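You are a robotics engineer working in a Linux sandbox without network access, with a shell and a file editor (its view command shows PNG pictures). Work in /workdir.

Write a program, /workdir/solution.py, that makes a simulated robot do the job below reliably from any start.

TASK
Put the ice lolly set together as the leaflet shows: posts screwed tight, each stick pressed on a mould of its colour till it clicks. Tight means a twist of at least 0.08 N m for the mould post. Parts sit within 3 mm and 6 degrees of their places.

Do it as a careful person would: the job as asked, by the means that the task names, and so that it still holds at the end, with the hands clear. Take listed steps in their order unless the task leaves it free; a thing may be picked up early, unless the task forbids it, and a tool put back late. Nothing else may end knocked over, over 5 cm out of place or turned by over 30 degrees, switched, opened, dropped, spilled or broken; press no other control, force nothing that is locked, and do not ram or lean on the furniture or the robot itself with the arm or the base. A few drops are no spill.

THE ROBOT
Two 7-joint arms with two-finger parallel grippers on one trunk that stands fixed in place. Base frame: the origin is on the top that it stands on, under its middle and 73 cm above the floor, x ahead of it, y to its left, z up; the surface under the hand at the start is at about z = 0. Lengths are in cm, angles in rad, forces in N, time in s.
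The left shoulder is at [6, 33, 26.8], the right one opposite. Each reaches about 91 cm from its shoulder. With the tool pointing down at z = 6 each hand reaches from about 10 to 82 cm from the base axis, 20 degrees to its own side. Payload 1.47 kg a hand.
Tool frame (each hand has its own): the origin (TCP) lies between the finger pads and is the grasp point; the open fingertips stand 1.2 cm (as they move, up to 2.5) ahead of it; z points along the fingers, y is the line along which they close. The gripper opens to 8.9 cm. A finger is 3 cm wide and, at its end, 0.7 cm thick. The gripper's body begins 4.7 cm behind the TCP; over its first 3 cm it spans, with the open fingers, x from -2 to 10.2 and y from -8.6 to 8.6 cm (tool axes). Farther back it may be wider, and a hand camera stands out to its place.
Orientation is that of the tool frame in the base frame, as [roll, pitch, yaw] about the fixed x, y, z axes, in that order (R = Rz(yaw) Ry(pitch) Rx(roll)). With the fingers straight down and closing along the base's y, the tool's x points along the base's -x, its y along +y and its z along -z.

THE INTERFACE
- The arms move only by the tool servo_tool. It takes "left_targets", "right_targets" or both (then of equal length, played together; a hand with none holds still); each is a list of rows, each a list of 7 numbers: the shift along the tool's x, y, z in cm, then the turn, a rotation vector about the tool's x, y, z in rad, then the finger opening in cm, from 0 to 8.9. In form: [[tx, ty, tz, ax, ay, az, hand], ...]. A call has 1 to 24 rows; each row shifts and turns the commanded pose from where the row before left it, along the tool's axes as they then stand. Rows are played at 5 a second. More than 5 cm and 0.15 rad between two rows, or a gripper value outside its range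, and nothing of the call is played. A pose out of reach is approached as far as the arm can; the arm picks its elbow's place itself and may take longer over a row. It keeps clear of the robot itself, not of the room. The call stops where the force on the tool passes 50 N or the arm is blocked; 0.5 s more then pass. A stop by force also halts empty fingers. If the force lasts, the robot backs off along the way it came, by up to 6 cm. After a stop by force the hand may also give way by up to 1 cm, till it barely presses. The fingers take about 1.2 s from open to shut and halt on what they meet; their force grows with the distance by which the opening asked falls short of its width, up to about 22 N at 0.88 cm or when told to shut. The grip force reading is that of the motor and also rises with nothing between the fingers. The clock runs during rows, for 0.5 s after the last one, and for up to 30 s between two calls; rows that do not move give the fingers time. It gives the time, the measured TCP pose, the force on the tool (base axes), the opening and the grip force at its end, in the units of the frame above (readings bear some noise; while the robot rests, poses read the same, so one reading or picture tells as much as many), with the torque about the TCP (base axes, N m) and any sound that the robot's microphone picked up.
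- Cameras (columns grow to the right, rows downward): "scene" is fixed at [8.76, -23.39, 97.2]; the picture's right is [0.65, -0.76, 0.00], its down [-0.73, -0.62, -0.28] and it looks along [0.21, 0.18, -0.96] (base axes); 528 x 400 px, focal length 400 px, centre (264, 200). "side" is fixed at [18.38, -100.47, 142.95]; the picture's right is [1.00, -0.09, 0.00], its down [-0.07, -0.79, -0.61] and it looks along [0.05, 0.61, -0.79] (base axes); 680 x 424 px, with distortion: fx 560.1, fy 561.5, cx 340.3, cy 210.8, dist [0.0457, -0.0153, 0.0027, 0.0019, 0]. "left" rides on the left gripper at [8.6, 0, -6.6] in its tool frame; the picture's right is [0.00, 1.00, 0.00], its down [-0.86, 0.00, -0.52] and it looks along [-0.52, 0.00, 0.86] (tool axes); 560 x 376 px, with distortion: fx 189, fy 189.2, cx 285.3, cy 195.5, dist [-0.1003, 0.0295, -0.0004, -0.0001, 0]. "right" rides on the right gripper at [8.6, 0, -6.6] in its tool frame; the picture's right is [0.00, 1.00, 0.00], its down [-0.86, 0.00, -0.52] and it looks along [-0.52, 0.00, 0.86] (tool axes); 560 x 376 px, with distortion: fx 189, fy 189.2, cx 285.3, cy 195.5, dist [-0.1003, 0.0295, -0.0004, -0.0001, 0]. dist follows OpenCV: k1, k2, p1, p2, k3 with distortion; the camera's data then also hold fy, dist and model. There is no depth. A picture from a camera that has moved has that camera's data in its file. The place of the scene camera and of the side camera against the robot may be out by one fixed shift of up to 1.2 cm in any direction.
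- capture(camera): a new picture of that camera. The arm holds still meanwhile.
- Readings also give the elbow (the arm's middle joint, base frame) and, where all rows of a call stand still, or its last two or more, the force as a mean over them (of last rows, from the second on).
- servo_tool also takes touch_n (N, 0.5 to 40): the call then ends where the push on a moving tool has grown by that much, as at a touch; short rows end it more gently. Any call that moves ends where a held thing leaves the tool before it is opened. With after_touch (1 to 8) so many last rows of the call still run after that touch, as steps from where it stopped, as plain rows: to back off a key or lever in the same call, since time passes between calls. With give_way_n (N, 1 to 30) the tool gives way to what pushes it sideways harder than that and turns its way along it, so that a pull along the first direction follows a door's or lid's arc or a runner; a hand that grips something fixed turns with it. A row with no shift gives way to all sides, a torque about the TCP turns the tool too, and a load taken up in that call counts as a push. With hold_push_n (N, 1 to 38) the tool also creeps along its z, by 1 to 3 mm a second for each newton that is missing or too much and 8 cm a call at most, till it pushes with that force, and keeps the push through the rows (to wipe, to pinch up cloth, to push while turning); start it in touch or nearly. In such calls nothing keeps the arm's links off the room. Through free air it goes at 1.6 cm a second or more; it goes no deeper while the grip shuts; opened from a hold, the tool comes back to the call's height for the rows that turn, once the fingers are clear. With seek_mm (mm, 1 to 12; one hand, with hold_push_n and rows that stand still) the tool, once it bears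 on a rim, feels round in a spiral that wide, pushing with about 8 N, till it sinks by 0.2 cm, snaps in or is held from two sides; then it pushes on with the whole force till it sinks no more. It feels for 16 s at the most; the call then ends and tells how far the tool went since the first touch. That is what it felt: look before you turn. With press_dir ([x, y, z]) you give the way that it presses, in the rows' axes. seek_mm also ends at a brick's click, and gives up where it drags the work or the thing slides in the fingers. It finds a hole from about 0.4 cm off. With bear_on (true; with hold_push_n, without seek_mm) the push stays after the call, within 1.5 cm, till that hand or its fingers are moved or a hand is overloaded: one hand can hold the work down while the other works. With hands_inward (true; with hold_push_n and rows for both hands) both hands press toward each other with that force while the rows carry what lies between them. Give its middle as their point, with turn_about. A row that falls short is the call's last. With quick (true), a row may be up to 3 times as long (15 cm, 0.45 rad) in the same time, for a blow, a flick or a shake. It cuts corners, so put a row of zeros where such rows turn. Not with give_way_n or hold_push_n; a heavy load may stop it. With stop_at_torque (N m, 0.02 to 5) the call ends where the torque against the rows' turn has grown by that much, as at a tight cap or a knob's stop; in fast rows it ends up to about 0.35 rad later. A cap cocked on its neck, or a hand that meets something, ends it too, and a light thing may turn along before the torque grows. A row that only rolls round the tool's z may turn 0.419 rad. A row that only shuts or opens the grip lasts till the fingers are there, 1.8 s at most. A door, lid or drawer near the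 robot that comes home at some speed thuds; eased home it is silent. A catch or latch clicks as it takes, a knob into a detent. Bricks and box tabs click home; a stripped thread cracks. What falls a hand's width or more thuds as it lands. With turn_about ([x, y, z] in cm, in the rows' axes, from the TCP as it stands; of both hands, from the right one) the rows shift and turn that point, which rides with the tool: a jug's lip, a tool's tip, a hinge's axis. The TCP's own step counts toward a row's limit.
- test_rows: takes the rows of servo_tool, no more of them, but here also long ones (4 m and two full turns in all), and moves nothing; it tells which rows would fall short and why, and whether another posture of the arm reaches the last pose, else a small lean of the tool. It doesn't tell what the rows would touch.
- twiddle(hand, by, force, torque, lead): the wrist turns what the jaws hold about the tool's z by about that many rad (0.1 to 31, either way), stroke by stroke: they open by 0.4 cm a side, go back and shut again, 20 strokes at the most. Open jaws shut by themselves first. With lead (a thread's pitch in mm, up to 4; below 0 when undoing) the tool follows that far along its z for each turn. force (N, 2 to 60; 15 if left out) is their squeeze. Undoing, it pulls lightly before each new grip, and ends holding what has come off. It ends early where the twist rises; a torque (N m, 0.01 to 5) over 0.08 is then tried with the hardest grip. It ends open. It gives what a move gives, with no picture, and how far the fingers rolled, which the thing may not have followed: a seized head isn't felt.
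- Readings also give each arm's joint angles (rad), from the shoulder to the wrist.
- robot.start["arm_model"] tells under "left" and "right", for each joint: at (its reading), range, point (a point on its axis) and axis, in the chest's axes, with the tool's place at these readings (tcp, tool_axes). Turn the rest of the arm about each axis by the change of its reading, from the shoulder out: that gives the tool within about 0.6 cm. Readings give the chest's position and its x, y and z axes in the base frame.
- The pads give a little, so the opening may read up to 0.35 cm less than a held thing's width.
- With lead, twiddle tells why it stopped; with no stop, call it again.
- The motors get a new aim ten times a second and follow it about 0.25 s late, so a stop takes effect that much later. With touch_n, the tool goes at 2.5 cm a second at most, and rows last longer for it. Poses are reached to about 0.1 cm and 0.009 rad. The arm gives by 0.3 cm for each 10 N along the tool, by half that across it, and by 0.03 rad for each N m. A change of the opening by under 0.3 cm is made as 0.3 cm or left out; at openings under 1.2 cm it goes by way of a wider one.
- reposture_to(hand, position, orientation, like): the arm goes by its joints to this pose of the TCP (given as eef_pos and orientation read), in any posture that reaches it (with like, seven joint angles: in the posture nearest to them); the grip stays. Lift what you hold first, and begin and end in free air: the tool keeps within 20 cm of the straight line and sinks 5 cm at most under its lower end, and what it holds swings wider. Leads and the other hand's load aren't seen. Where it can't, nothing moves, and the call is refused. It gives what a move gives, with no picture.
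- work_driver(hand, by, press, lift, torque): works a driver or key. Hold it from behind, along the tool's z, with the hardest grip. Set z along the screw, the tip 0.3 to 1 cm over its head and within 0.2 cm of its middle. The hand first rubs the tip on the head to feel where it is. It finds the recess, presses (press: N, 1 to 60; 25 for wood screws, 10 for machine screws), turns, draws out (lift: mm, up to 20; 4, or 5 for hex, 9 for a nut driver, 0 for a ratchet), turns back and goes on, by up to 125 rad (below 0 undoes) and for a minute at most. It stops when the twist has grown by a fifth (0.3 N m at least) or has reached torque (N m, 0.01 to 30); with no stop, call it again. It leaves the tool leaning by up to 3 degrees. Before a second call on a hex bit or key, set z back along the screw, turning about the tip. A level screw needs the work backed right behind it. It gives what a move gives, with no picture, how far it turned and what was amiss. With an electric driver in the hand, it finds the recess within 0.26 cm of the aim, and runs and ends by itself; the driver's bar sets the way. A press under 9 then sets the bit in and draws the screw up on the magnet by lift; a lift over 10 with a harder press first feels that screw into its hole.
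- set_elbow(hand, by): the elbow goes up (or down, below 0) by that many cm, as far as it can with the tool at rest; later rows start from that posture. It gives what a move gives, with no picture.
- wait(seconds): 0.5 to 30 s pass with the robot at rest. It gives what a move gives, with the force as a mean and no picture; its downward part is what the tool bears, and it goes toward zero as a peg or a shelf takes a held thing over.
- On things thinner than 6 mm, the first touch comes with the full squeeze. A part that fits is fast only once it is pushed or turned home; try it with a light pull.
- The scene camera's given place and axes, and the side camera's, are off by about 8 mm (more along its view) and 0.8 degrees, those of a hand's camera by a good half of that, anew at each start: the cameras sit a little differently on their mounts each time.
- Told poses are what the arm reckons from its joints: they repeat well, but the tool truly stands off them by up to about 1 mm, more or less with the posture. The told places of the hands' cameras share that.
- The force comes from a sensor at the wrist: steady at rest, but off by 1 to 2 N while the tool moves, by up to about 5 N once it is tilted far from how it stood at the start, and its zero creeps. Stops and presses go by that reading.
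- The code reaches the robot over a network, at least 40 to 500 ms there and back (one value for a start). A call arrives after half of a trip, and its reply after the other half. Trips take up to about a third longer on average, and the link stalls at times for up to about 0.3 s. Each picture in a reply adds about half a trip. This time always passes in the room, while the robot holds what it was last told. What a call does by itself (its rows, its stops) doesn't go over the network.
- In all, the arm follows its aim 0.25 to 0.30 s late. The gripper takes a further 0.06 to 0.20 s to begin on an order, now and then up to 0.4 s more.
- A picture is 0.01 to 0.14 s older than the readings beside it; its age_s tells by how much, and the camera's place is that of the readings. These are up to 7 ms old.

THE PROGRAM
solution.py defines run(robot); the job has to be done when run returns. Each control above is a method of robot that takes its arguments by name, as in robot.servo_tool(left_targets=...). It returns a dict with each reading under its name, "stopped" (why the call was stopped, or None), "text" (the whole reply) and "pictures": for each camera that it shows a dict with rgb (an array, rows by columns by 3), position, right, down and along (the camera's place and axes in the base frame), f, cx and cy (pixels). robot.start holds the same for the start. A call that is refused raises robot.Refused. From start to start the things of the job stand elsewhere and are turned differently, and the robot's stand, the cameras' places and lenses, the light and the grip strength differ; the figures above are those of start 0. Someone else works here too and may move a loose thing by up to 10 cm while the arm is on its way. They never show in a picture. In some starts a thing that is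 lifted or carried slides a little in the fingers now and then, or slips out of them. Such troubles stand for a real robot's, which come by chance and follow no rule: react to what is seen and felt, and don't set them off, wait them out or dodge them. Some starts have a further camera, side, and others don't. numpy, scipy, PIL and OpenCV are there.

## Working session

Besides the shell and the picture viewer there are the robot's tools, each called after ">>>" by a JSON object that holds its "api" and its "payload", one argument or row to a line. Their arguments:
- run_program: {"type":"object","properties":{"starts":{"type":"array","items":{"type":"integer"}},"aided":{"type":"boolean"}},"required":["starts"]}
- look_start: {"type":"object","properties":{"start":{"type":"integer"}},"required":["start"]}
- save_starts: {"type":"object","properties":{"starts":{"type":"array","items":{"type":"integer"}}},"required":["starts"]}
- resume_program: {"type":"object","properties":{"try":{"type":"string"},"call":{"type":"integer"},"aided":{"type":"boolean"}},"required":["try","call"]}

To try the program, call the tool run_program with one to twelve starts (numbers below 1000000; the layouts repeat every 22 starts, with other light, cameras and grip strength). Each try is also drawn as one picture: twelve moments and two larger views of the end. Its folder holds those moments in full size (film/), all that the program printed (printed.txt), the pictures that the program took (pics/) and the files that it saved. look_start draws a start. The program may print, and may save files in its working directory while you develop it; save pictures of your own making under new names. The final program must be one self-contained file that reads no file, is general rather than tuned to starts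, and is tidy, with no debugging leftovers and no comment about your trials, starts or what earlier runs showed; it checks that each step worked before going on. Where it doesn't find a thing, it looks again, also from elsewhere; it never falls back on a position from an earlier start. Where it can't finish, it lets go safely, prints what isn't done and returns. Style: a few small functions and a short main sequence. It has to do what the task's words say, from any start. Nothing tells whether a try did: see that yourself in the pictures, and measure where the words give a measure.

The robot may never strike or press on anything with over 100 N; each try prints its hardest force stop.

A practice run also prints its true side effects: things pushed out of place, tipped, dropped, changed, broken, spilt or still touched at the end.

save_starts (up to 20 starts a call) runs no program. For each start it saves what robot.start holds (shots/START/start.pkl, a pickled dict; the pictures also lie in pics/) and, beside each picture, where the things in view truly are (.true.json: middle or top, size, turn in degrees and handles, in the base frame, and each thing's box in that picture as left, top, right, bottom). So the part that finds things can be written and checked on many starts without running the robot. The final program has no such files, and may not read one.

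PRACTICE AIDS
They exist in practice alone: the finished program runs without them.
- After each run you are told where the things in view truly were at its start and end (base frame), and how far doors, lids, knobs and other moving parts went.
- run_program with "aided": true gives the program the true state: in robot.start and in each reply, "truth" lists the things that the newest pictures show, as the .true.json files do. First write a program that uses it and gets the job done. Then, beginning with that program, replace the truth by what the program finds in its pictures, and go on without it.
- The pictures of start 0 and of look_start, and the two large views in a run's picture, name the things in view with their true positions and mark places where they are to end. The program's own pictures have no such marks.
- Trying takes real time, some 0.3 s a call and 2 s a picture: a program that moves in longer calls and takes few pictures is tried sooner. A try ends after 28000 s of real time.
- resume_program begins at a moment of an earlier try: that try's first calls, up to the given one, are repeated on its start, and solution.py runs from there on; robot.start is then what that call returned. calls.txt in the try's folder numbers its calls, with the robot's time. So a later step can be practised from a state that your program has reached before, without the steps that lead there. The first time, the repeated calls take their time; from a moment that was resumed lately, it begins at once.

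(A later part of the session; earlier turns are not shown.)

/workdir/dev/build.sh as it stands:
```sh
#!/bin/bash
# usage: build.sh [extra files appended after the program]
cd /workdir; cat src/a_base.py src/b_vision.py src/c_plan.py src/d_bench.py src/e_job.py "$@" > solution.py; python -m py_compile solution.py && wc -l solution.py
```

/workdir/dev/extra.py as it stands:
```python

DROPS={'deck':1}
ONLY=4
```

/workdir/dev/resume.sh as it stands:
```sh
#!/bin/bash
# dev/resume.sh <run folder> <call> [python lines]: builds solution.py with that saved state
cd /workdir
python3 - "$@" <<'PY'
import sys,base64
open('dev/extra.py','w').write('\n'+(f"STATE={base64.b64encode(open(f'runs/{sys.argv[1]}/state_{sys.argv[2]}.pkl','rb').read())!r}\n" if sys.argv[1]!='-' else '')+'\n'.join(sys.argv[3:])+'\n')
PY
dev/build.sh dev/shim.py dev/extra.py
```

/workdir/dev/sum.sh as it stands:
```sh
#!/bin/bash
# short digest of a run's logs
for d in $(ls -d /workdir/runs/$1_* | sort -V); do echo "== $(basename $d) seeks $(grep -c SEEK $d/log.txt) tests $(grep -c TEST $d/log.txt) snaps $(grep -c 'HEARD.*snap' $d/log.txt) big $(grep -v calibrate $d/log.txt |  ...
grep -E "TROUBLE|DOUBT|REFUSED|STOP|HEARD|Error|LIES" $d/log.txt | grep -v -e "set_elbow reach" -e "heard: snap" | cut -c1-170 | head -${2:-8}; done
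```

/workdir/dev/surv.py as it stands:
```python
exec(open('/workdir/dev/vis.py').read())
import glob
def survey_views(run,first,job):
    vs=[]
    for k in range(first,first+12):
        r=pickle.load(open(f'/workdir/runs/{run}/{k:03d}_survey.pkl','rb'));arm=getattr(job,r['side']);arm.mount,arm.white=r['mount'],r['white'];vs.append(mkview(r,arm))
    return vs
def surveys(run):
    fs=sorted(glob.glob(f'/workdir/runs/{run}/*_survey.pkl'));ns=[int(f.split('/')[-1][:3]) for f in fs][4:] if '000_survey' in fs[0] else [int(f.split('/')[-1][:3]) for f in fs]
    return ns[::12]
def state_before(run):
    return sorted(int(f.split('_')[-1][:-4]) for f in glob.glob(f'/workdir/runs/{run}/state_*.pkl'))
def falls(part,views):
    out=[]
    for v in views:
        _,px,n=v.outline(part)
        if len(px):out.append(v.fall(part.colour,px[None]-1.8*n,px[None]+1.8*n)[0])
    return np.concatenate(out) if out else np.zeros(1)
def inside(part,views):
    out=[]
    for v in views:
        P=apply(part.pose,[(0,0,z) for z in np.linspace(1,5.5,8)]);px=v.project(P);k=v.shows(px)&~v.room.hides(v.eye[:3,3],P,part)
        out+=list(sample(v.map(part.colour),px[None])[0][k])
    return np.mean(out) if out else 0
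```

```bash
cd /workdir; cat src/e_job.py; cat dev/shim.py
```

```text
# ------------------------------------------------------------------------------------ the job

# From how high above its seat a part is lowered, to where, with what push, and below which height it is in.
ENTRIES = {'post': (2.0, -0.2, 6, 0.74), 'deck': (2.0, -0.4, 3.5, 0.45), 'mould': (6.8, -0.5, 3.5, 0.9),
           'stick': (6.4, 4.3, 3.5, 4.9)}
STUD_TOP = 1.03     # how far above its seat a post is that stands on the top of its stud
PECKS = [(radius * np.cos(angle), radius * np.sin(angle))
         for radius, count in ((0, 1), (0.24, 6), (0.45, 12)) for angle in 2 * np.pi * np.arange(count) / count]


class Job(Bench):
    lost = True         # whether the table has to be looked over before going on
    turned = 0.0        # how far the post in hand is screwed on

    def hands(self):
        return [self.right] if self.steadying else self.arms

    def options(self, part, start, goals):
        """The ways to take the part from start to one of the goals, the easiest first."""
        ghost, found = Part(part.kind, part.colour, start), []
        for arm in self.hands():
            room, around = self.room(arm, part), self.room(arm, part, self.base)    # the tray's floor will be felt
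            covered = part.kind == 'post' and not ghost.stands and around.gaps(core(ghost) + 1.3 * UP).min() < 0.6
            for pick, width, cost in [] if covered else grasps(ghost):
                cost += strain(arm, pick, width + 1.4, around) + 0.3 * arm.parked
                if cost < np.inf and not ghost.stands and around.gap(arm.balls(raised(pick, 1.5), width + 1.4)) < 0:
                    continue
                for goal in goals if cost < np.inf else []:
                    place = goal @ inv(start) @ pick
                    (reach, _, _, roll, _, _), source = arm.polar(place), arm.polar(pick)
                    total = cost + strain(arm, place, width + 1.0, room) + 0.1 * abs(roll - source[3])
                    way = norm((goal - start)[:2, 3])
                    total += 2 * (way > 1) + (0.02 * (reach + source[0]) + 0.3 * way) * (part.kind == 'post')
                    found += [(total, arm, pick, width, place, goal)] if total < np.inf else []
        return [option[1:] for option in sorted(found, key=lambda option: option[0])]

    def plan(self, part, goals):
        """The easiest way that the arm can follow: the arm, the grip, its width and the goal."""
        refused = []
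        for arm, pick, width, place, goal in self.options(part, part.pose, goals):
            if len(refused) > 150 or any(pick is other for other in refused):
                continue
            self.make_way(arm)
            if abs(arm.joints[2]) > 0.8:
                arm.shift_elbow(20)
            if not arm.can_follow([raised(pick, 8), pick]):
                refused.append(pick)
            elif not arm.can_follow([raised(pick, 8), raised(place, 7), place]):
                refused.append(place)
            else:
                return arm, pick, width, goal
        return None

    def approach(self, part, goals):
        """Brings a hand over the part and looks, anew if the part is not quite where it was thought."""
        for _ in range(4):
            if not (plan := self.plan(part, goals)):
                break
            arm, pick, width, goal = plan
            arm.opening, before = width + 1.4, part.pose
            freedom = ROUND if part.kind == 'post' and part.stands else RESTING
            if fit([part], [self.look(arm, raised(pick, 8))], freedom) < SEEN:
                break
            if drift(before, part.pose) < 1:
                return arm, part.pose @ inv(before) @ pick, width, goal
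        raise Trouble(f'the {part} cannot be taken where it was')

    def pinch(self, arm, part, width):
        """Shuts the fingers on the part, which centres it between them."""
        arm.grip(0)
        if abs(arm.width - width) > 0.4:
            raise Trouble(f'the {part} is not in the fingers')
        aside = apply(inv(arm.pose) @ part.pose, (0, 0, max(GRIPS[part.kind][0], 0)))[1]
        part.pose = pose(-aside * arm.pose[:3, 1]) @ part.pose

    def pinch_across(self, arm, post, width):
        """Centres the post at right angles to the grip that follows, if there is room for that."""
        pick, room = arm.aim, self.room(arm, post)
        sweeps = [[pick @ pose(turn=(0, 0, way * np.pi * k / 8)) for k in range(1, 5)] for way in (1, -1)]
        cost, sweep = min(((sum(strain(arm, at, width + 1.4, room) for at in sweep), sweep) for sweep in sweeps),
                          key=lambda entry: entry[0])
        if cost < np.inf:
            arm.play(sweep + sweep[-1:])
            self.pinch(arm, post, width)
            arm.grip(width + 1.4)
            arm.play(sweep[-2::-1] + [pick, pick])

    def take(self, part, goals):
        """Grips the part, and returns the arm and the goal that it has chosen, in the base's frame."""
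        arm, pick, width, goal = self.approach(part, goals)
        leeway = 0 if part.stands else 0.6          # beside a lying part the fingertips go down till they touch
        arm.move(raised(pick, 4))
        if arm.lower(4 + leeway, 4, 0.5 - leeway / 2) and arm.pose[2, 3] > pick[2, 3] + leeway + 0.1:
            raise Trouble(f'the fingers met something on the way to the {part}')
        if part.kind == 'post' and part.stands:
            self.pinch_across(arm, part, width)
        self.pinch(arm, part, width)
        arm.load, arm.grasp, arm.source, arm.held = part, arm.width, part.pose, inv(arm.pose) @ part.pose
        self.pending, part.rack = (part, inv(self.base.pose) @ goal), 0
        return arm, self.pending[1]

    def offset(self, arm, seat):
        """Where the held part is, seen from its seat."""
        return (inv(self.base.pose @ seat) @ arm.pose @ arm.held)[:3, 3]

    def entered(self, arm):
        part, seat = self.pending
        offset = self.offset(arm, seat)
        return norm(offset[:2]) < 0.7 and offset[2] < ENTRIES[part.kind][-1]

    def regard(self, arm, view):
        """Sees whether the held part has slid in the fingers."""
        part, before = arm.load, arm.load.pose
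        freedom = [.15, .15, 1, .02, .02, .005] if part is self.deck else [.03, .03, 1, .005, .005, .005]
        quality = fit([part], [view], np.array(freedom), pivot=pose(arm.pose[:3, 3]), reaches=(12, 7, 4, 2.5, 2))
        if quality > SEEN and (part is self.deck or drift(before, part.pose) > 0.38):
            arm.held = inv(arm.pose) @ part.pose

    def line_up(self, arm, seat, height):
        """Carries the held part to this height over its seat, checking both by sight."""
        if arm.load is self.deck:       # it will hide the base
            self.track(self.look(arm, raised(arm.aim, 9)))
        for _ in range(3):
            view = self.look(arm, raised(self.base.pose @ seat @ inv(arm.held), height + 1))
            self.regard(arm, view)
            if arm.load is self.deck or self.track(view):
                return arm.move(raised(self.base.pose @ seat @ inv(arm.held), height))
        raise Trouble('the set does not stay put')

    def enter(self, arm, seat):
        """Lowers the held part into its seat; where it meets a rim, it is lifted and tried at the spots round about."""
        part = arm.load
        height, depth, push, _ = ENTRIES[part.kind]
        self.turned = self.left.clicks = self.right.clicks = 0
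        self.line_up(arm, seat, height)
        level = rim = STUD_TOP
        for x, y in PECKS:
            if x or y:
                height = level + 0.35
                arm.play([raised(arm.aim, 0.35), *[pose((x, y, height)) @ self.base.pose @ seat @ inv(arm.held)] * 2])
            arm.lower(height - depth, push, max(0.12, (height - depth) / 17))
            level = self.offset(arm, seat)[2]
            rim = max(rim, level)
            if part.kind == 'post' and level < rim - 0.06 and not self.entered(arm):    # on the stud's chamfer
                arm.seek(2)
            if self.entered(arm):
                return
        if part.kind == 'post':         # it may have slid and caught the thread, and would then drag the base along
            arm.load = None
        raise Trouble(f'the {part} does not go into its place')

    def put_down(self, arm, where, height):
        part = arm.load
        self.travel(arm, raised(where @ inv(arm.held), height))
        arm.lower(height + 0.5, 3, height / 15)
        part.pose = where
        self.let_go(arm)

    def let_go(self, arm):
        arm.load = None
        arm.servo([arm.pose])
        arm.grip(min(8.9, arm.width + 1.1))
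        arm.move(raised(arm.aim, 7), slack=3)

    def finish(self, arm, part, seat):
        """Lets go and looks. A post's twist and a stick's click have told already; the rest must be seen in place."""
        part.pose, part.placed, self.sights = self.base.pose @ seat, True, []
        self.let_go(arm)
        view = self.look(arm)
        self.track(view)
        if part.kind in ('deck', 'mould') and match([part], [view]) < 0.2:
            part.placed = False
            raise Trouble(f'the {part} does not sit in its place')

    def clear_of_shoulder(self, arm):
        """The least move of the base, within the room it has, that takes its studs out of the arm's blind zone."""
        rim = ring(1.9, *SHAPES['base'][0][-1][1:], 2)
        rim = np.vstack([rim + share * (np.roll(rim, 1, axis=0) - rim) for share in np.arange(0, 1, 0.1)])
        room = self.room(arm, self.base, own_column=False)

        def cost(move):
            where = pose((*move[:2], 0)) @ self.base.pose @ upright((0, 0, 0), move[2])
            studs = apply(where, [(STUD_X, 0, 0), (-STUD_X, 0, 0)]) - arm.shoulder
            gap = room.gaps(apply(where, rim), 0.8).min()
            return 4 * max(0, 20.5 - norm(studs[:, :2], axis=1).min()) + 8 * max(0, -gap) + norm(move * [1, 1, 8])

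        moves = np.array(list(itertools.product(np.arange(0, 4.1, .5), range(-2, 3), np.arange(-.3, .31, .05))))
        *shift, turn = min(moves, key=cost)
        return pose((*shift, 0)) @ self.base.pose @ upright((0, 0, 0), turn)

    def slide_base(self):
        """Where the base lies too near a shoulder, two fingertips on it draw it out a little."""
        arm = min(self.arms, key=lambda arm: norm(self.base.position - arm.shoulder))
        for _ in range(3):
            goal, room = self.clear_of_shoulder(arm), self.room(arm, self.base)
            if drift(self.base.pose, goal) < 1.2:
                return
            holds = [tool_pose((x, -2.5, 0.5), -np.pi / 2, (lean, 0, 0)) @ pose((-1.5, 0, -tip_reach(8.9)))
                     for x in (0, 3, -3) for lean in (0.1, 0.2, 0.3)]
            hold = min(holds, key=lambda h: sum(strain(arm, at @ h, 8.9, room) for at in (self.base.pose, goal)))
            self.make_way(arm)
            arm.opening = 8.9
            self.travel(arm, raised(self.base.pose @ hold, 1.5))
            if not arm.lower(2.5, 4):
                raise Trouble('the base is not felt where it was')
            arm.play(arm.route([goal @ inv(self.base.pose) @ raised(arm.aim, -0.1)], 0.4))
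            self.base.pose = goal
            self.track(self.look(arm, raised(arm.aim, 12)))

    def screw(self, arm, post):
        """Turns the post home, stroke by stroke, till the twist has twice stopped the hand."""
        (radius, azimuth, *_), height, room = arm.polar(arm.pose), arm.aim[2, 3], self.room(arm, post)
        height += self.turned * THREAD_PITCH / (2 * np.pi)

        def at(roll, push=0.0):
            return arm.from_polar(radius, azimuth, height - push - self.turned * THREAD_PITCH / (2 * np.pi), roll)

        def rolls(end, step):
            start = arm.polar(arm.aim)[3]
            return np.linspace(start, end, int(abs(end - start) / step) + 2)[1:]

        span, stops, almost = 0.6, 0, THREAD_ANGLE - 2.7
        while span < 1.95 and all(strain(arm, at(side * (span + 0.2)), 3, room) < 9 for side in (1, -1)):
            span += 0.2
        for _ in range(int(16 / span) + 5):
            start, near = arm.polar(arm.aim)[3], self.turned > almost - 0.1
            end, push, step = (-span, 0.7, 0.1) if near else (max(-span, start - almost + self.turned), 0.35, 0.4)
            arm.play([at(start, push)] * 2)
            arm.play([at(roll, push) for roll in rolls(min(end, start), step)], stop_at_torque=0.14)
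            stops += bool(arm.stopped)
            now = arm.polar(arm.pose)[3]
            self.turned += start - now
            if stops >= 2 and self.turned > THREAD_ANGLE / 2:
                return
            if now < 0.6 - span:
                arm.play([at(now)])
                arm.grip(2.9)
                arm.play([at(roll) for roll in rolls(span, 0.41)])
                arm.grip(0)
                if abs(arm.width - GRIPS['post'][1]) > 0.4:
                    break
        raise Trouble(f'the {post} does not come tight')

    def steady(self):
        """Rests the left fingertips on the deck's end, which would tip when a stick is pressed."""
        arm = self.left
        holds = [self.deck.pose @ upright((10.15 + 2 * turn, 0, 0.4), turn) @ tool_pose((0, 0, 0), 0, (0, lean, 0))
                 @ pose((-1.5, 0, -tip_reach(8.9))) for lean in (0.9, 0.72, 0.55) for turn in (0, -0.28)]
        holds.sort(key=lambda hold: max(0, 12.5 - arm.fold(hold)))
        radius, azimuth, *_ = arm.polar(holds[0])
        self.make_way(arm)
        arm.opening, ready = 8.9, arm.from_polar(max(radius - 6, 30), azimuth + 0.35, 28, 1.6)
        self.travel(arm, ready)
        arm.settle(ready)
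        for hold in holds:
            if self.room(arm, self.deck).gap(arm.balls(hold)) > 0 and arm.can_follow([raised(hold, 8), hold]):
                self.travel(arm, raised(hold, 1.2))
                if not arm.lower(2, 3) or abs(arm.pose[2, 3] - hold[2, 3]) > 0.5:
                    raise Trouble('the deck is not felt where it was')
                arm.play([raised(arm.aim, -0.3)] * 2)
                self.steadying, self.sights = True, []
                return
        raise Trouble('the left hand cannot steady the deck')

    def press(self, arm, stick, seat):
        """Pushes the stick down, harder and harder, till it has clicked."""
        arm.lower(max(self.offset(arm, seat)[2], 0) + 0.9, 12, 0.25)
        if not (self.left.clicks or self.right.clicks):     # its plug may stand on the mould's rim
            arm.seek(4)
        while not (self.left.clicks or self.right.clicks):
            if arm.push > 42 or (inv(self.base.pose @ seat) @ arm.aim @ arm.held)[2, 3] < -2.5:
                raise Trouble(f'the {stick} does not click')
            arm.play([raised(arm.aim, -0.2)] * 2)

    def places(self, part):
        return [self.base.pose @ seat for seat in self.seats(part)]

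    def roll_out(self, post):
        """Rolls a post that lies where no grip can reach it toward the open, under the shut fingertips."""
        line, across, around = core(post), np.cross(post.pose[:3, 2], UP), Room(self.obstacles(self.right, [post])[1:])
        way = max(across, -across, key=lambda way: np.minimum(around.gaps(line + 1.5 * way + UP), 4).mean())
        ways, rooms = [], {arm: self.room(arm, post) for arm in self.arms}
        for arm, point, ahead, turn in itertools.product(self.arms, line[1:6], (-1, -.4, .2, .8), (0, np.pi)):
            start = tool_pose(point + ahead * way + (0.9 + tip_reach(0)) * UP, np.arctan2(way[1], way[0]) + turn)
            end = pose((3.4 - 2 * ahead) * way) @ start
            cost = sum(strain(arm, at, 0, rooms[arm]) for at in (start, end)) + 0.02 * arm.polar(start)[0]
            ways.append((cost + ahead + 0.1 * norm(point - line[3]), arm, start, end))
        cost, arm, start, end = min(ways, key=lambda entry: entry[0])
        if cost == np.inf:
            raise Trouble(f'no hand can get at the {post}')
        self.make_way(arm)
        arm.opening = 0
        self.travel(arm, raised(start, 3))
        if arm.lower(3.6, 3, 0.25):
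            arm.play([raised(arm.aim, -0.25)] * 2)
            arm.play(arm.route([end @ inv(start) @ arm.aim], 0.3))
        self.survey()

    def relay(self, part):
        """Sets the part down on a clear spot from where it can go on: upright if a hand can, else on its side."""
        goals, spots = self.places(part), self.clearings(part)
        for rest in [rest for rest, rack in RESTS[part.kind] if not rack and part is not self.deck][:-1]:
            rests = [upright(spot, yaw) @ rest for spot in spots for yaw in np.arange(8) * np.pi / 4]
            goals = [where for where in rests if self.options(part, where, goals)]
            if self.plan(part, goals):
                arm, goal = self.take(part, goals)
                return self.put_down(arm, self.base.pose @ goal, 2)
        if part.stands or part.kind != 'post':
            raise Trouble(f'no hand can take the {part} to its place')
        self.roll_out(part)

    def next_part(self, kind):
        """Of the parts that a hand can take to a seat: one half in, a fallen one, or the nearest to a shoulder."""
        def effort(part):
            begun = min(norm((part.position - place[:3, 3])[:2]) for place in self.places(part)) < 1
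            reach = min(norm((part.position - arm.shoulder)[:2]) for arm in self.arms)
            return not begun, part.stands, -part.position[1] if kind == 'post' else reach

        for _ in range(6):
            parts = sorted(self.loose(kind), key=effort)
            for part in parts if kind != 'post' or parts[0].stands else []:     # a post is screwed on from above
                if (kind != 'post' or part.stands) and self.plan(part, self.places(part)):
                    return part
            self.relay(parts[0])
        raise Trouble(f'no hand can take a {kind} to its place')

    def mount(self, kind):
        """Puts one more part of this kind into its place."""
        if kind == 'stick' and not self.steadying:
            self.steady()
        part = self.next_part(kind)
        arm, seat = self.take(part, self.places(part))
        if not self.entered(arm):
            self.enter(arm, seat)
        arm.load = None
        if kind == 'post':
            self.screw(arm, part)
        if kind == 'stick':
            self.press(arm, part, seat)
        self.finish(arm, part, seat)

    def withdraw(self):
        """Puts back what is held and takes both hands out of the way."""
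        for arm in self.arms[::-1]:
            arm.read(self.robot.wait(seconds=1))
            if arm.holds and not self.entered(arm):
                self.put_down(arm, arm.source, 6.5)
            elif arm.pose[2, 3] < 21:
                self.let_go(arm)
            arm.load = None
            self.park(arm)
        self.steadying = False

    def attempt(self, step, *arguments):
        """Does the step; after a mishap it looks the table over afresh and tries again."""
        for _ in range(5):
            try:
                if self.lost:
                    self.withdraw()
                    self.survey()
                    self.lost = False
                return step(*arguments)
            except (Trouble, self.robot.Refused) as trouble:
                self.lost, why = True, trouble
        raise Trouble(why)


def run(robot):
    job = Job(robot)
    try:
        job.attempt(job.slide_base)
        for kind in ('post', 'deck', 'mould', 'stick'):
            while job.loose(kind):
                job.attempt(job.mount, kind)
    except Trouble as why:
        print(f'Stopped, as {why}. Not in place:', ', '.join(str(part) for part in job.parts if not part.placed))
    try:
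        job.withdraw()
    except (Trouble, robot.Refused) as why:
        print(f'The hands are not parked, as {why}.')


# ==== development shim
import pickle, time, traceback
NAMES={'base':'mould base','deck':'mould deck','post':'mould post','mould':'lolly mould','stick':'lolly stick'}
HALF={'base':.95,'deck':.2,'post':3.7,'mould':4.2,'stick':5.1}
DEV={'calls':0,'n':0,'t':0,'truth':None,'job':None}
def log(*a):
    with open('log.txt','a') as f: print(*[np.round(x,2).tolist() if isinstance(x,(np.ndarray,float)) else x for x in a],file=f)
def patch(owner,name):
    def deco(f):
        old=getattr(owner,name) if owner else globals()[name]
        new=lambda *a,**k:f(old,*a,**k)
        setattr(owner,name,new) if owner else globals().__setitem__(name,new)
    return deco
def err(part):
    ts=[t for t in DEV['truth'] or [] if t['name']==NAMES[part.kind]]
    if not ts or part.pose is None:return ''
    mid=apply(part.pose,(0,0,HALF[part.kind]));t=min(ts,key=lambda t:norm(mid-t['centre']))
    e=np.r_[mid-t['centre'],0 if part.kind=='post' else np.degrees(wrap(2*(yaw_of(part.pose)-np.radians(t['yaw'])))/2),t['tilt']]
    return ('BIG ' if norm(e[:3])>.25 or abs(e[3])>2.5 else 'e ')+str(np.round(e,2).tolist())
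class Proxy:
    def __init__(s,r):s._r=r
    def __getattr__(s,n):
        f=getattr(s._r,n)
        if n in('start','Refused') or not callable(f):return f
        def g(*a,**k):
            try:r=f(*a,**k)
            except s._r.Refused as e:
                log('   REFUSED',n,str(e)[:150]);raise
            DEV['t']=r.get('t',DEV['t']);DEV['calls']+=1
            if n=='capture':DEV['truth']=r.get('truth')
            if n=='test_rows':
                if 'fall short' in r['text']:log('   TEST',r['text'][:160].replace('\n',' '))
            else:
                for l in r['text'].split('\n'):
                    if 'heard' in l:log('   HEARD',r['t'],l)
                if n in('set_elbow','reposture_to'):log('   ',n,k['hand'],r[k['hand']+'_joint angles'])
                if 'out of reach' in r['text'] or r['stopped'] and not any(w in r['text'] for w in('was asked','amount asked','it sank')):log('   STOP',r['t'],n,r['stopped'] or 'reach')
            return r
        return g
@patch(Trouble,'__init__')
def _(old,s,*a):
    log('   TROUBLE',DEV['t'],*a,[f.name for f in traceback.extract_stack()[:-2] if f.name not in('_','<lambda>')][-4:]);Exception.__init__(s,*a)
@patch(Bench,'look')
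def _(old,s,arm,where=None):
    v=old(s,arm,where);tag=[f.name for f in traceback.extract_stack() if f.name not in('_','<lambda>','<listcomp>')][-1]
    pickle.dump(dict(pic=v.picture,side=arm.side,tool=arm.pose,width=arm.width,mount=arm.mount,white=arm.white,truth=DEV['truth'],tag=tag,
        parts=[(p.kind,p.colour,p.pose,p.placed,p.rack) for p in s.parts],hands=s.other(arm).balls() if s.steadying else None,
        index=s.parts.index(DEV['part']) if DEV.get('part') else None),open(f"{DEV['n']:03d}_{tag}.pkl",'wb'));DEV['n']+=1
    return v
@patch(Bench,'survey')
def _(old,s):
    t=time.process_time();old(s);log('survey',DEV['t'],'cpu',time.process_time()-t,'pic',DEV['n'])
    for p in s.parts:
        if (not p.placed or p is s.base) and (not s.pending or p.kind==s.pending[0].kind):log('     ',str(p),p.middle,round(np.degrees(yaw_of(p.pose))),'' if p.stands else 'LIES')
@patch(None,'fit')
def _(old,parts,views,*a,**k):
    b=parts[0].pose;q=old(parts,views,*a,**k);tag=[f.name for f in traceback.extract_stack() if f.name not in('_','<lambda>')][-1]
    if tag in('approach','regard','calibrate') or tag=='track' and k['reaches'][0]==3:log('   fit',tag,DEV['n']-1,'q',float(q),'d',float(drift(b,parts[0].pose)),err(parts[0]))
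    return q
@patch(Job,'mount')
def _(old,s,kind):
    log('t',DEV['t'],kind,'call',DEV['calls'])
    keep=lambda o:{k:v for k,v in o.__dict__.items() if k not in('robot','arms','left','right','sights') and not callable(v)}
    P=lambda p:None if p is None else s.parts.index(p)
    st=keep(s);st['parts']=[dict(p.__dict__) for p in s.parts];st['pending']=s.pending and (P(s.pending[0]),s.pending[1])
    for k in('furniture','neighbour'):st[k]=[tuple(b) for b in st[k]]
    del st['base'],st['deck']
    pickle.dump((st,[keep(a)|{'load':None} for a in s.arms]),open(f"state_{DEV['calls']}.pkl",'wb'))
    return old(s,kind)
@patch(Job,'plan')
def _(old,s,part,goals):
    DEV['part']=part;r=old(s,part,goals)
    if not r:log('  NOPLAN',str(part),part.position,len(goals));return r
    if not any(f.name=='approach' for f in traceback.extract_stack()):return r
    arm,pick,width,goal=r
    log('  plan',str(part),arm.side,width,arm.polar(pick),arm.polar(goal@inv(part.pose)@pick));return r
@patch(Job,'relay')
def _(old,s,part):
    log('  RELAY',str(part),part.middle,np.array(s.clearings(part))[:,:2]);old(s,part);log('   set down',part.middle,part.stands)
@patch(Job,'roll_out')
def _(old,s,part):
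    log('  DRAW',str(part),part.middle);old(s,part)
@patch(Job,'take')
def _(old,s,*a):
    r=old(s,*a);DEV['seat']=r[1];log('   gripped',r[0].width);return r
def peek(arm):
    if not globals().get('PEEK'):return ''
    tr=arm.robot.capture(camera=arm.side)['truth'];j=DEV['job'];part=j.pending[0];mid=apply(arm.pose@arm.held,(0,0,HALF[part.kind]))
    t=min([t for t in tr if t['name']==NAMES[part.kind]],key=lambda t:norm(mid-t['centre']));b=[t for t in tr if t['name']=='mould base'][0]
    return f"| true-est {np.round(t['centre']-mid,1).tolist()} tilt {t['tilt']} base {b['centre']} {b['yaw']} {b['tilt']}"
@patch(Job,'finish')
def _(old,s,*a):
    old(s,*a);DEV['done']=DEV.get('done',0)+1
    if DEV['done']==globals().get('ONLY'):raise Done
class Done(Exception):pass
@patch(Arm,'lower')
def _(old,s,d,t,*a):
    r=old(s,d,t,*a)
    if s.held is not None and s.opening==0 and s.width>.3 and 'seat' in DEV:log('   lower',float(d),r,DEV['job'].offset(s,DEV['seat']),s.push,peek(s))
    return r
@patch(Arm,'seek')
def _(old,s,w):
    old(s,w);log('   SEEK',DEV['t'],DEV['job'].offset(s,DEV['seat']),(s.stopped or '')[30:70],peek(s))
@patch(Job,'screw')
def _(old,s,arm,post):
    old(s,arm,post);log('   screwed',float(s.turned))
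@patch(Job,'press')
def _(old,s,arm,stick,seat):
    old(s,arm,stick,seat);log('   pressed',s.offset(arm,seat),arm.push)
@patch(Job,'steady')
def _(old,s):
    old(s);log('   steady',s.left.polar(s.left.pose),s.left.push,s.left.joints)
@patch(Job,'__init__')
def _(old,s,robot):
    old(s,robot);DEV['job']=s
    if 'STATE' in globals():
        import base64
        st,arms=pickle.loads(base64.b64decode(STATE))
        for p,d in zip(s.parts,st.pop('parts')):p.__dict__.update(d)
        for k in('furniture','neighbour'):st[k]=[Box(*b) for b in st[k]]
        if 'leaflet_foot' not in st:del st['furniture'][0];st['leaflet_foot']=st['centre']*[1,1,0]+[7.5,0,0]
        st['pending']=st['pending'] and (s.parts[st['pending'][0]],st['pending'][1])
        s.__dict__.update(st);s.lost=bool(globals().get('LOST'));s.slide_base=lambda:None
        for a,d in zip(s.arms,arms):a.__dict__.update(d)
@patch(None,'run')
def _(old,robot):
    try:old(Proxy(robot))
    except Done:pass
    except Exception:
        log(traceback.format_exc());raise
    log('END',DEV['t'],'cpu',time.process_time(),[str(p) for p in DEV['job'].parts if not p.placed])
@patch(Job,'clear_of_shoulder')
def _(old,s,arm):
    g=old(s,arm);log('  SLIDE',s.base.position,float(np.degrees(yaw_of(s.base.pose))),'->',g[:2,3],float(np.degrees(yaw_of(g))));return g

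@patch(Bench,'find_set')
def _(old,s,views):
    r=old(s,views)
    if len(views)==2:log('   DOUBT',DEV['n'],err(s.base))
    return r

# forced drops, for practice: DROPS = {kind: how many}
@patch(Bench,'travel')
def _(old,s,arm,goal):
    left=globals().get('DROPS',{})
    if arm.load and 'line_up' in [f.name for f in traceback.extract_stack()] and norm((goal-arm.aim)[:2,3])>6 and left.get(arm.load.kind) and id(arm.load) not in DEV.setdefault('dropped',[]):
        left[arm.load.kind]-=1;DEV['dropped'].append(id(arm.load))
        share=np.random.default_rng(int(abs(arm.pose[0,3])*1000)+globals().get('SEED',0)).uniform(.1,1)
        def move(*stops,**k):
            del arm.move
            way=arm.route(stops);n=max(2,int(share*len(way)));arm.play(way[:n-1])
            rows=arm.rows((way[n-1:]+way[-1:]*3)[:3])
            for r in rows:r[6]=arm.width+(1.1 if arm.load.kind=='deck' else 2.5)
            arm.read(s.robot.servo_tool(**{arm.side+'_targets':rows}));arm.aim=arm.pose;log('   DROP',str(arm.load),float(share),arm.pose[:3,3])
            s.robot.wait(seconds=1.5);arm.grip(0);raise Trouble('not dropped')
        arm.move=move
    old(s,arm,goal)

@patch(Job,'roll_out')
def _(old,s,p):
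    DEV['rolls']=DEV.get('rolls',0)+1
    if DEV['rolls']>6:raise Done
    old(s,p)
```

```bash
cd /workdir; cat dev/s14.py; python dev/s14.py; ls runs | tail -30
```

```text
exec(open('/workdir/dev/surv.py').read())
seen=set()
for d in sorted(glob.glob('/workdir/runs/0[3-6]*'))[::-1]:
    fs=sorted(glob.glob(d+'/*_finish.pkl'));n=int(d.split('start')[1])%22
    if len(fs)<4 or n in seen:continue
    v,job,_=load(fs[-1])
    if not job.deck.placed:continue
    seen.add(n);arm=job.left
    holds = [job.deck.pose @ upright((10.15 + 2 * turn, 0, 0.4), turn) @ tool_pose((0, 0, 0), 0, (0, lean, 0)) @ pose((-1.5, 0, -tip_reach(8.9))) for lean in (0.9, 0.72, 0.55) for turn in (0, -0.28)]
    print(n,d[-12:],job.deck.position[:2],round(np.degrees(yaw_of(job.deck.pose))),np.array([arm.fold(h) for h in holds]).round(1))
4 062_start114 [26.95 -5.53] 81 [19.8 25.3 20.6 25.1 22.1 25.6]
3 062_start113 [ 24.29 -10.35] 100 [12.  16.2 14.8 18.1 18.4 20.8]
2 062_start112 [19.9  -0.69] 86 [ 8.9 14.3  9.8 14.3 12.  15.3]
1 062_start111 [29.96 -0.69] 102 [11.  16.3 12.6 16.9 15.4 18.5]
19 061_start107 [25.31 -0.67] 95 [ 9.9 15.3 11.1 15.6 13.6 16.8]
0 060_start110 [28.41 -1.39] 90 [15.5 20.9 16.3 20.9 18.1 21.6]
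21 060_start109 [ 25.53 -11.59] 87 [18.5 23.7 20.4 24.6 23.1 26.2]
20 060_start108 [24.24  3.26] 64 [23.7 28.4 22.6 26.7 22.2 25.4]
18 059_start106 [ 26.42 -12.9 ] 96 [16.5 21.1 19.1 22.7 22.4 25.1]
17 057_start105 [24.46  2.36] 58 [26.9 31.5 25.7 29.7 25.  28.2]
16 057_start104 [ 22.39 -10.42] 105 [ 9.9 13.  13.  15.4 17.  18.7]
15 057_start103 [ 28.47 -11.69] 103 [15.  19.2 17.9 21.2 21.5 23.9]
14 057_start102 [30.27  0.15] 96 [14.1 19.5 15.1 19.6 17.1 20.5]
13 057_start101 [ 27.14 -22.92] 98 [24.2 27.9 27.3 30.2 30.9 33.1]
12 057_start100 [ 27.43 -32.15] 114 [31.8 32.6 35.1 35.8 38.9 39.6]
10 /046_start54 [ 25.15 -35.05] 90 [35.5 39.3 38.6 41.6 42.1 44.4]
7 /046_start51 [ 24.14 -19.89] 106 [19.  21.4 22.3 24.2 26.2 27.7]
8 /037_start52 [ 26.98 -33.58] 79 [38.7 43.6 41.  45.  43.9 46.9]
11 /036_start55 [22.3  -0.37] 97 [ 5.9 11.2  7.4 11.7 10.5 13.5]
9 /030_start53 [ 26.1  -12.27] 108 [13.1 16.3 16.3 18.8 20.2 22. ]
6 /030_start50 [ 30.64 -22.58] 97 [26.2 30.3 29.1 32.4 32.5 35. ]
5 /030_start49 [ 28.57 -20.76] 92 [24.9 29.4 27.5 31.2 30.8 33.5]
050_start71
051_start71
052_start71
053_start74
054_start74
055_start71
056_start74
057_start100
057_start101
057_start102
057_start103
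057_start104
057_start105
058_start102
059_start106
059_start107
059_start108
059_start109
059_start110
059_start111
060_start107
060_start108
060_start109
060_start110
060_start111
061_start107
062_start111
062_start112
062_start113
062_start114
```

```bash
cd /workdir; cp -r src old/src_063; dev/resume.sh - -
```

```text
1403 solution.py
```

>>> {"api": "run_program", "payload": {
  "starts": [121],
  "aided": true
}}

```text
start 121: the program ran to its end; ended at 645 s after 426 calls; force stops 0; side effects: none; picture: runs/063_start121/film.png
truly, at the start (base frame, cm): mould base middle [22.1, -0.4, 1.0], turned -89.0 degrees; mould deck middle [41.3, -2.5, 2.2], turned -79.0 degrees; lolly mould middle [23.4, 19.2, 4.8], turned -99.0 degrees; lolly mould middle [30.7, 27.2, 4.8], turned -99.0 degrees; lolly mould middle [24.8, 28.1, 4.8], turned -99.0 degrees; lolly mould middle [35.2, 17.4, 4.8], turned -99.0 degrees; lolly mould middle [36.6, 26.3, 4.8], turned -99.0 degrees; lolly mould middle [29.3, 18.3, 4.8], turned -99.0 degrees; mould post middle [47.4, 13.4, 3.7], turned 79.0 degrees; mould post middle [42.1, -20.0, 3.7], turned 121.0 degrees; lolly stick middle [32.6, -21.8, 5.9], turned -79.0 degrees; lolly stick middle [28.5, -31.7, 5.9], turned -79.0 degrees; lolly stick middle [34.4, -30.6, 5.9], turned -79.0 degrees; lolly stick middle [20.9, -24.0, 5.9], turned -79.0 degrees; lolly stick middle [22.6, -32.9, 5.9], turned -79.0 degrees; lolly stick middle [26.8, -22.9, 5.9], turned -79.0 degrees
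truly, at the end (base frame, cm): mould base middle [23.8, -0.7, 1.0], turned -87.0 degrees; mould deck middle [23.8, -0.7, 7.2], turned -87.0 degrees; lolly mould middle [26.2, 4.9, 5.6], turned -87.0 degrees; lolly mould middle [20.9, 4.7, 5.6], turned -87.0 degrees; lolly mould middle [26.5, -0.6, 5.6], turned -88.0 degrees; lolly mould middle [21.3, -0.9, 5.6], turned -87.0 degrees; lolly mould middle [21.5, -6.4, 5.6], turned -87.0 degrees; lolly mould middle [26.7, -6.3, 5.6], turned -87.0 degrees; mould post middle [23.4, 9.2, 4.5], turned 51.0 degrees; mould post middle [24.2, -10.6, 4.5], turned 155.0 degrees; lolly stick middle [26.2, 5.0, 9.4], turned -88.0 degrees; lolly stick middle [20.9, 4.7, 9.3], turned -87.0 degrees; lolly stick middle [26.5, -0.7, 9.3], turned -87.0 degrees; lolly stick middle [21.3, -0.8, 9.3], turned 92.0 degrees; lolly stick middle [26.7, -6.3, 9.3], turned -87.0 degrees; lolly stick middle [21.5, -6.5, 9.3], turned -87.0 degrees
```

```bash
cd /workdir; dev/sum.sh 063; grep -A200 'stick call' runs/063_start121/log.txt | head -80
```

```text
== 063_start121 seeks 3 tests 0 snaps 6 big 8 screwed 18.9,18.94 END 644.7 cpu 15.0 []
t 429.2 stick call 288
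    reposture_to left [0.237, -0.648, 0.281, 2.436, 0.171, 1.337, 1.426]
   steady [29.87, -0.95, 9.34, 2.28, -0.88, 0.21] 10.1 [0.555, -0.312, -0.105, 2.976, 1.377, 0.866, 0.621]
  plan purple stick right 0.8 [16.77, -0.01, 9.99, 1.71, 0.35, 0.04] [33.54, 0.9, 13.44, 0.71, 0.35, 0.02]
   fit approach 40 q 0.75 d 0.56 e [0.04, 0.05, -0.0, -0.16, 0.0]
   gripped 0.82
   fit regard 41 q 0.44 d 0.29 BIG [-0.02, 0.07, -0.32, -0.0, 0.0]
   fit track 41 q 0.66 d 0.01 e [0.08, -0.06, -0.01, -0.22, 0.0]
   lower 2.1 False [-0.03, -0.11, 4.3] -0.2 
   HEARD 468.5 heard: snap
   lower 5.2 True [0.03, -0.04, -0.07] 0.7 
   pressed [0.03, -0.04, -0.07] 0.7
   fit track 42 q 0.67 d 0.01 e [0.01, -0.08, -0.03, -0.3, 0.0]
t 471.6 stick call 315
  plan yellow stick right 0.8 [17.48, 0.55, 9.85, -2.0, -0.17, -0.02] [35.38, 1.13, 13.28, 0.49, 0.17, 0.01]
   fit approach 43 q 0.67 d 0.57 e [0.02, -0.05, -0.0, 0.73, 0.0]
   gripped 0.82
   fit regard 44 q 0.41 d 0.06 e [0.02, 0.05, -0.09, 0.53, 0.0]
   fit track 44 q 0.65 d 0.04 e [0.01, -0.08, -0.04, -0.33, 0.0]
   lower 2.1 False [0.09, -0.01, 4.29] 0.3 
   HEARD 503.7 heard: snap
   lower 5.19 True [0.11, -0.04, -0.02] 1.0 
   pressed [0.11, -0.04, -0.02] 1.0
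   fit track 45 q 0.61 d 0.01 e [-0.01, -0.08, -0.04, -0.36, 0.0]
t 507.0 stick call 336
  plan orange stick right 1.6 [22.58, 0.06, 9.65, 0.06, 0.0, -0.0] [40.55, 1.19, 13.06, -1.15, -0.0, 0.0]
   fit approach 46 q 0.73 d 0.51 e [0.07, 0.02, -0.0, -0.07, 0.0]
   gripped 1.6
   fit regard 47 q 0.5 d 0.07 e [0.07, 0.06, -0.09, -0.32, 0.0]
   fit track 47 q 0.71 d 0.03 e [-0.0, -0.04, -0.06, -0.44, 0.0]
   lower 2.1 False [0.05, -0.06, 4.21] -0.2 
   HEARD 532.8 heard: snap
   lower 5.11 True [-0.05, -0.05, -0.0] 0.6 
   pressed [-0.05, -0.05, -0.0] 0.6
   fit track 48 q 0.71 d 0.01 e [-0.02, -0.01, -0.08, -0.31, 0.0]
t 535.9 stick call 356
  plan purple stick right 0.8 [23.13, 0.45, 9.62, 1.24, 0.0, -0.0] [30.75, 1.04, 13.01, 0.57, -0.0, 0.0]
   fit approach 49 q 0.77 d 0.51 e [-0.02, 0.09, -0.01, -0.31, 0.0]
   gripped 0.82
   fit regard 50 q 0.45 d 0.15 e [0.01, 0.07, 0.12, -0.22, 0.0]
   fit track 50 q 0.7 d 0.08 e [-0.01, -0.02, -0.08, -0.31, 0.0]
   lower 2.1 False [-0.01, -0.01, 4.24] -0.1 
   HEARD 559.0 heard: snap
   lower 5.14 True [-0.01, 0.03, 0.0] 0.7 
   pressed [-0.01, 0.03, 0.0] 0.7
   fit track 51 q 0.66 d 0.0 e [-0.03, -0.06, -0.08, -0.03, 0.0]
t 562.0 stick call 375
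  plan yellow stick right 0.8 [28.57, 0.09, 9.62, 1.61, 0.0, -0.0] [38.26, 1.01, 12.99, 0.61, -0.0, 0.0]
   fit approach 52 q 0.68 d 0.52 e [-0.01, 0.13, -0.0, -0.28, 0.0]
   gripped 0.82
   fit regard 53 q 0.48 d 0.19 e [-0.03, 0.11, 0.16, 0.23, 0.0]
   fit track 53 q 0.64 d 0.03 e [-0.01, -0.06, -0.09, -0.08, 0.0]
   lower 2.1 False [0.04, 0.01, 4.22] -0.1 
   HEARD 585.3 heard: snap
   lower 5.12 True [0.03, 0.12, 0.02] 1.3 
   pressed [0.03, 0.12, 0.02] 1.3
   fit track 54 q 0.6 d 0.0 e [0.0, -0.03, -0.1, -0.25, 0.0]
t 588.6 stick call 394
  plan orange stick right 0.8 [29.06, 0.4, 9.62, -1.85, 0.0, -0.0] [43.01, 1.08, 12.97, -2.61, -0.0, 0.0]
   fit approach 55 q 0.71 d 0.71 e [0.06, 0.05, -0.0, 1.01, 0.0]
   gripped 0.82
   fit regard 56 q 0.38 d 0.05 e [-0.01, 0.06, 0.04, 0.27, 0.0]
   fit track 56 q 0.62 d 0.02 e [0.0, -0.02, -0.1, -0.26, 0.0]
   lower 2.1 False [0.02, 0.07, 4.2] 0.3 
   lower 5.1 True [-0.05, 0.07, 0.24] 1.0 
   HEARD 616.8 heard: snap
   SEEK 616.8 [-0.01, 0.06, 0.11]  it sank and bears again, or is held fro 
   pressed [-0.01, 0.06, 0.11] 0.9
   fit track 57 q 0.57 d 0.01 e [0.02, -0.0, -0.1, -0.27, 0.0]
    reposture_to right [-0.927, -0.325, -0.017, 1.991, -0.007, 1.478, 1.609]
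    reposture_to left [-0.934, -0.33, -0.014, 1.997, -0.005, 1.471, 1.604]
END 644.7 cpu 15.0 []
```

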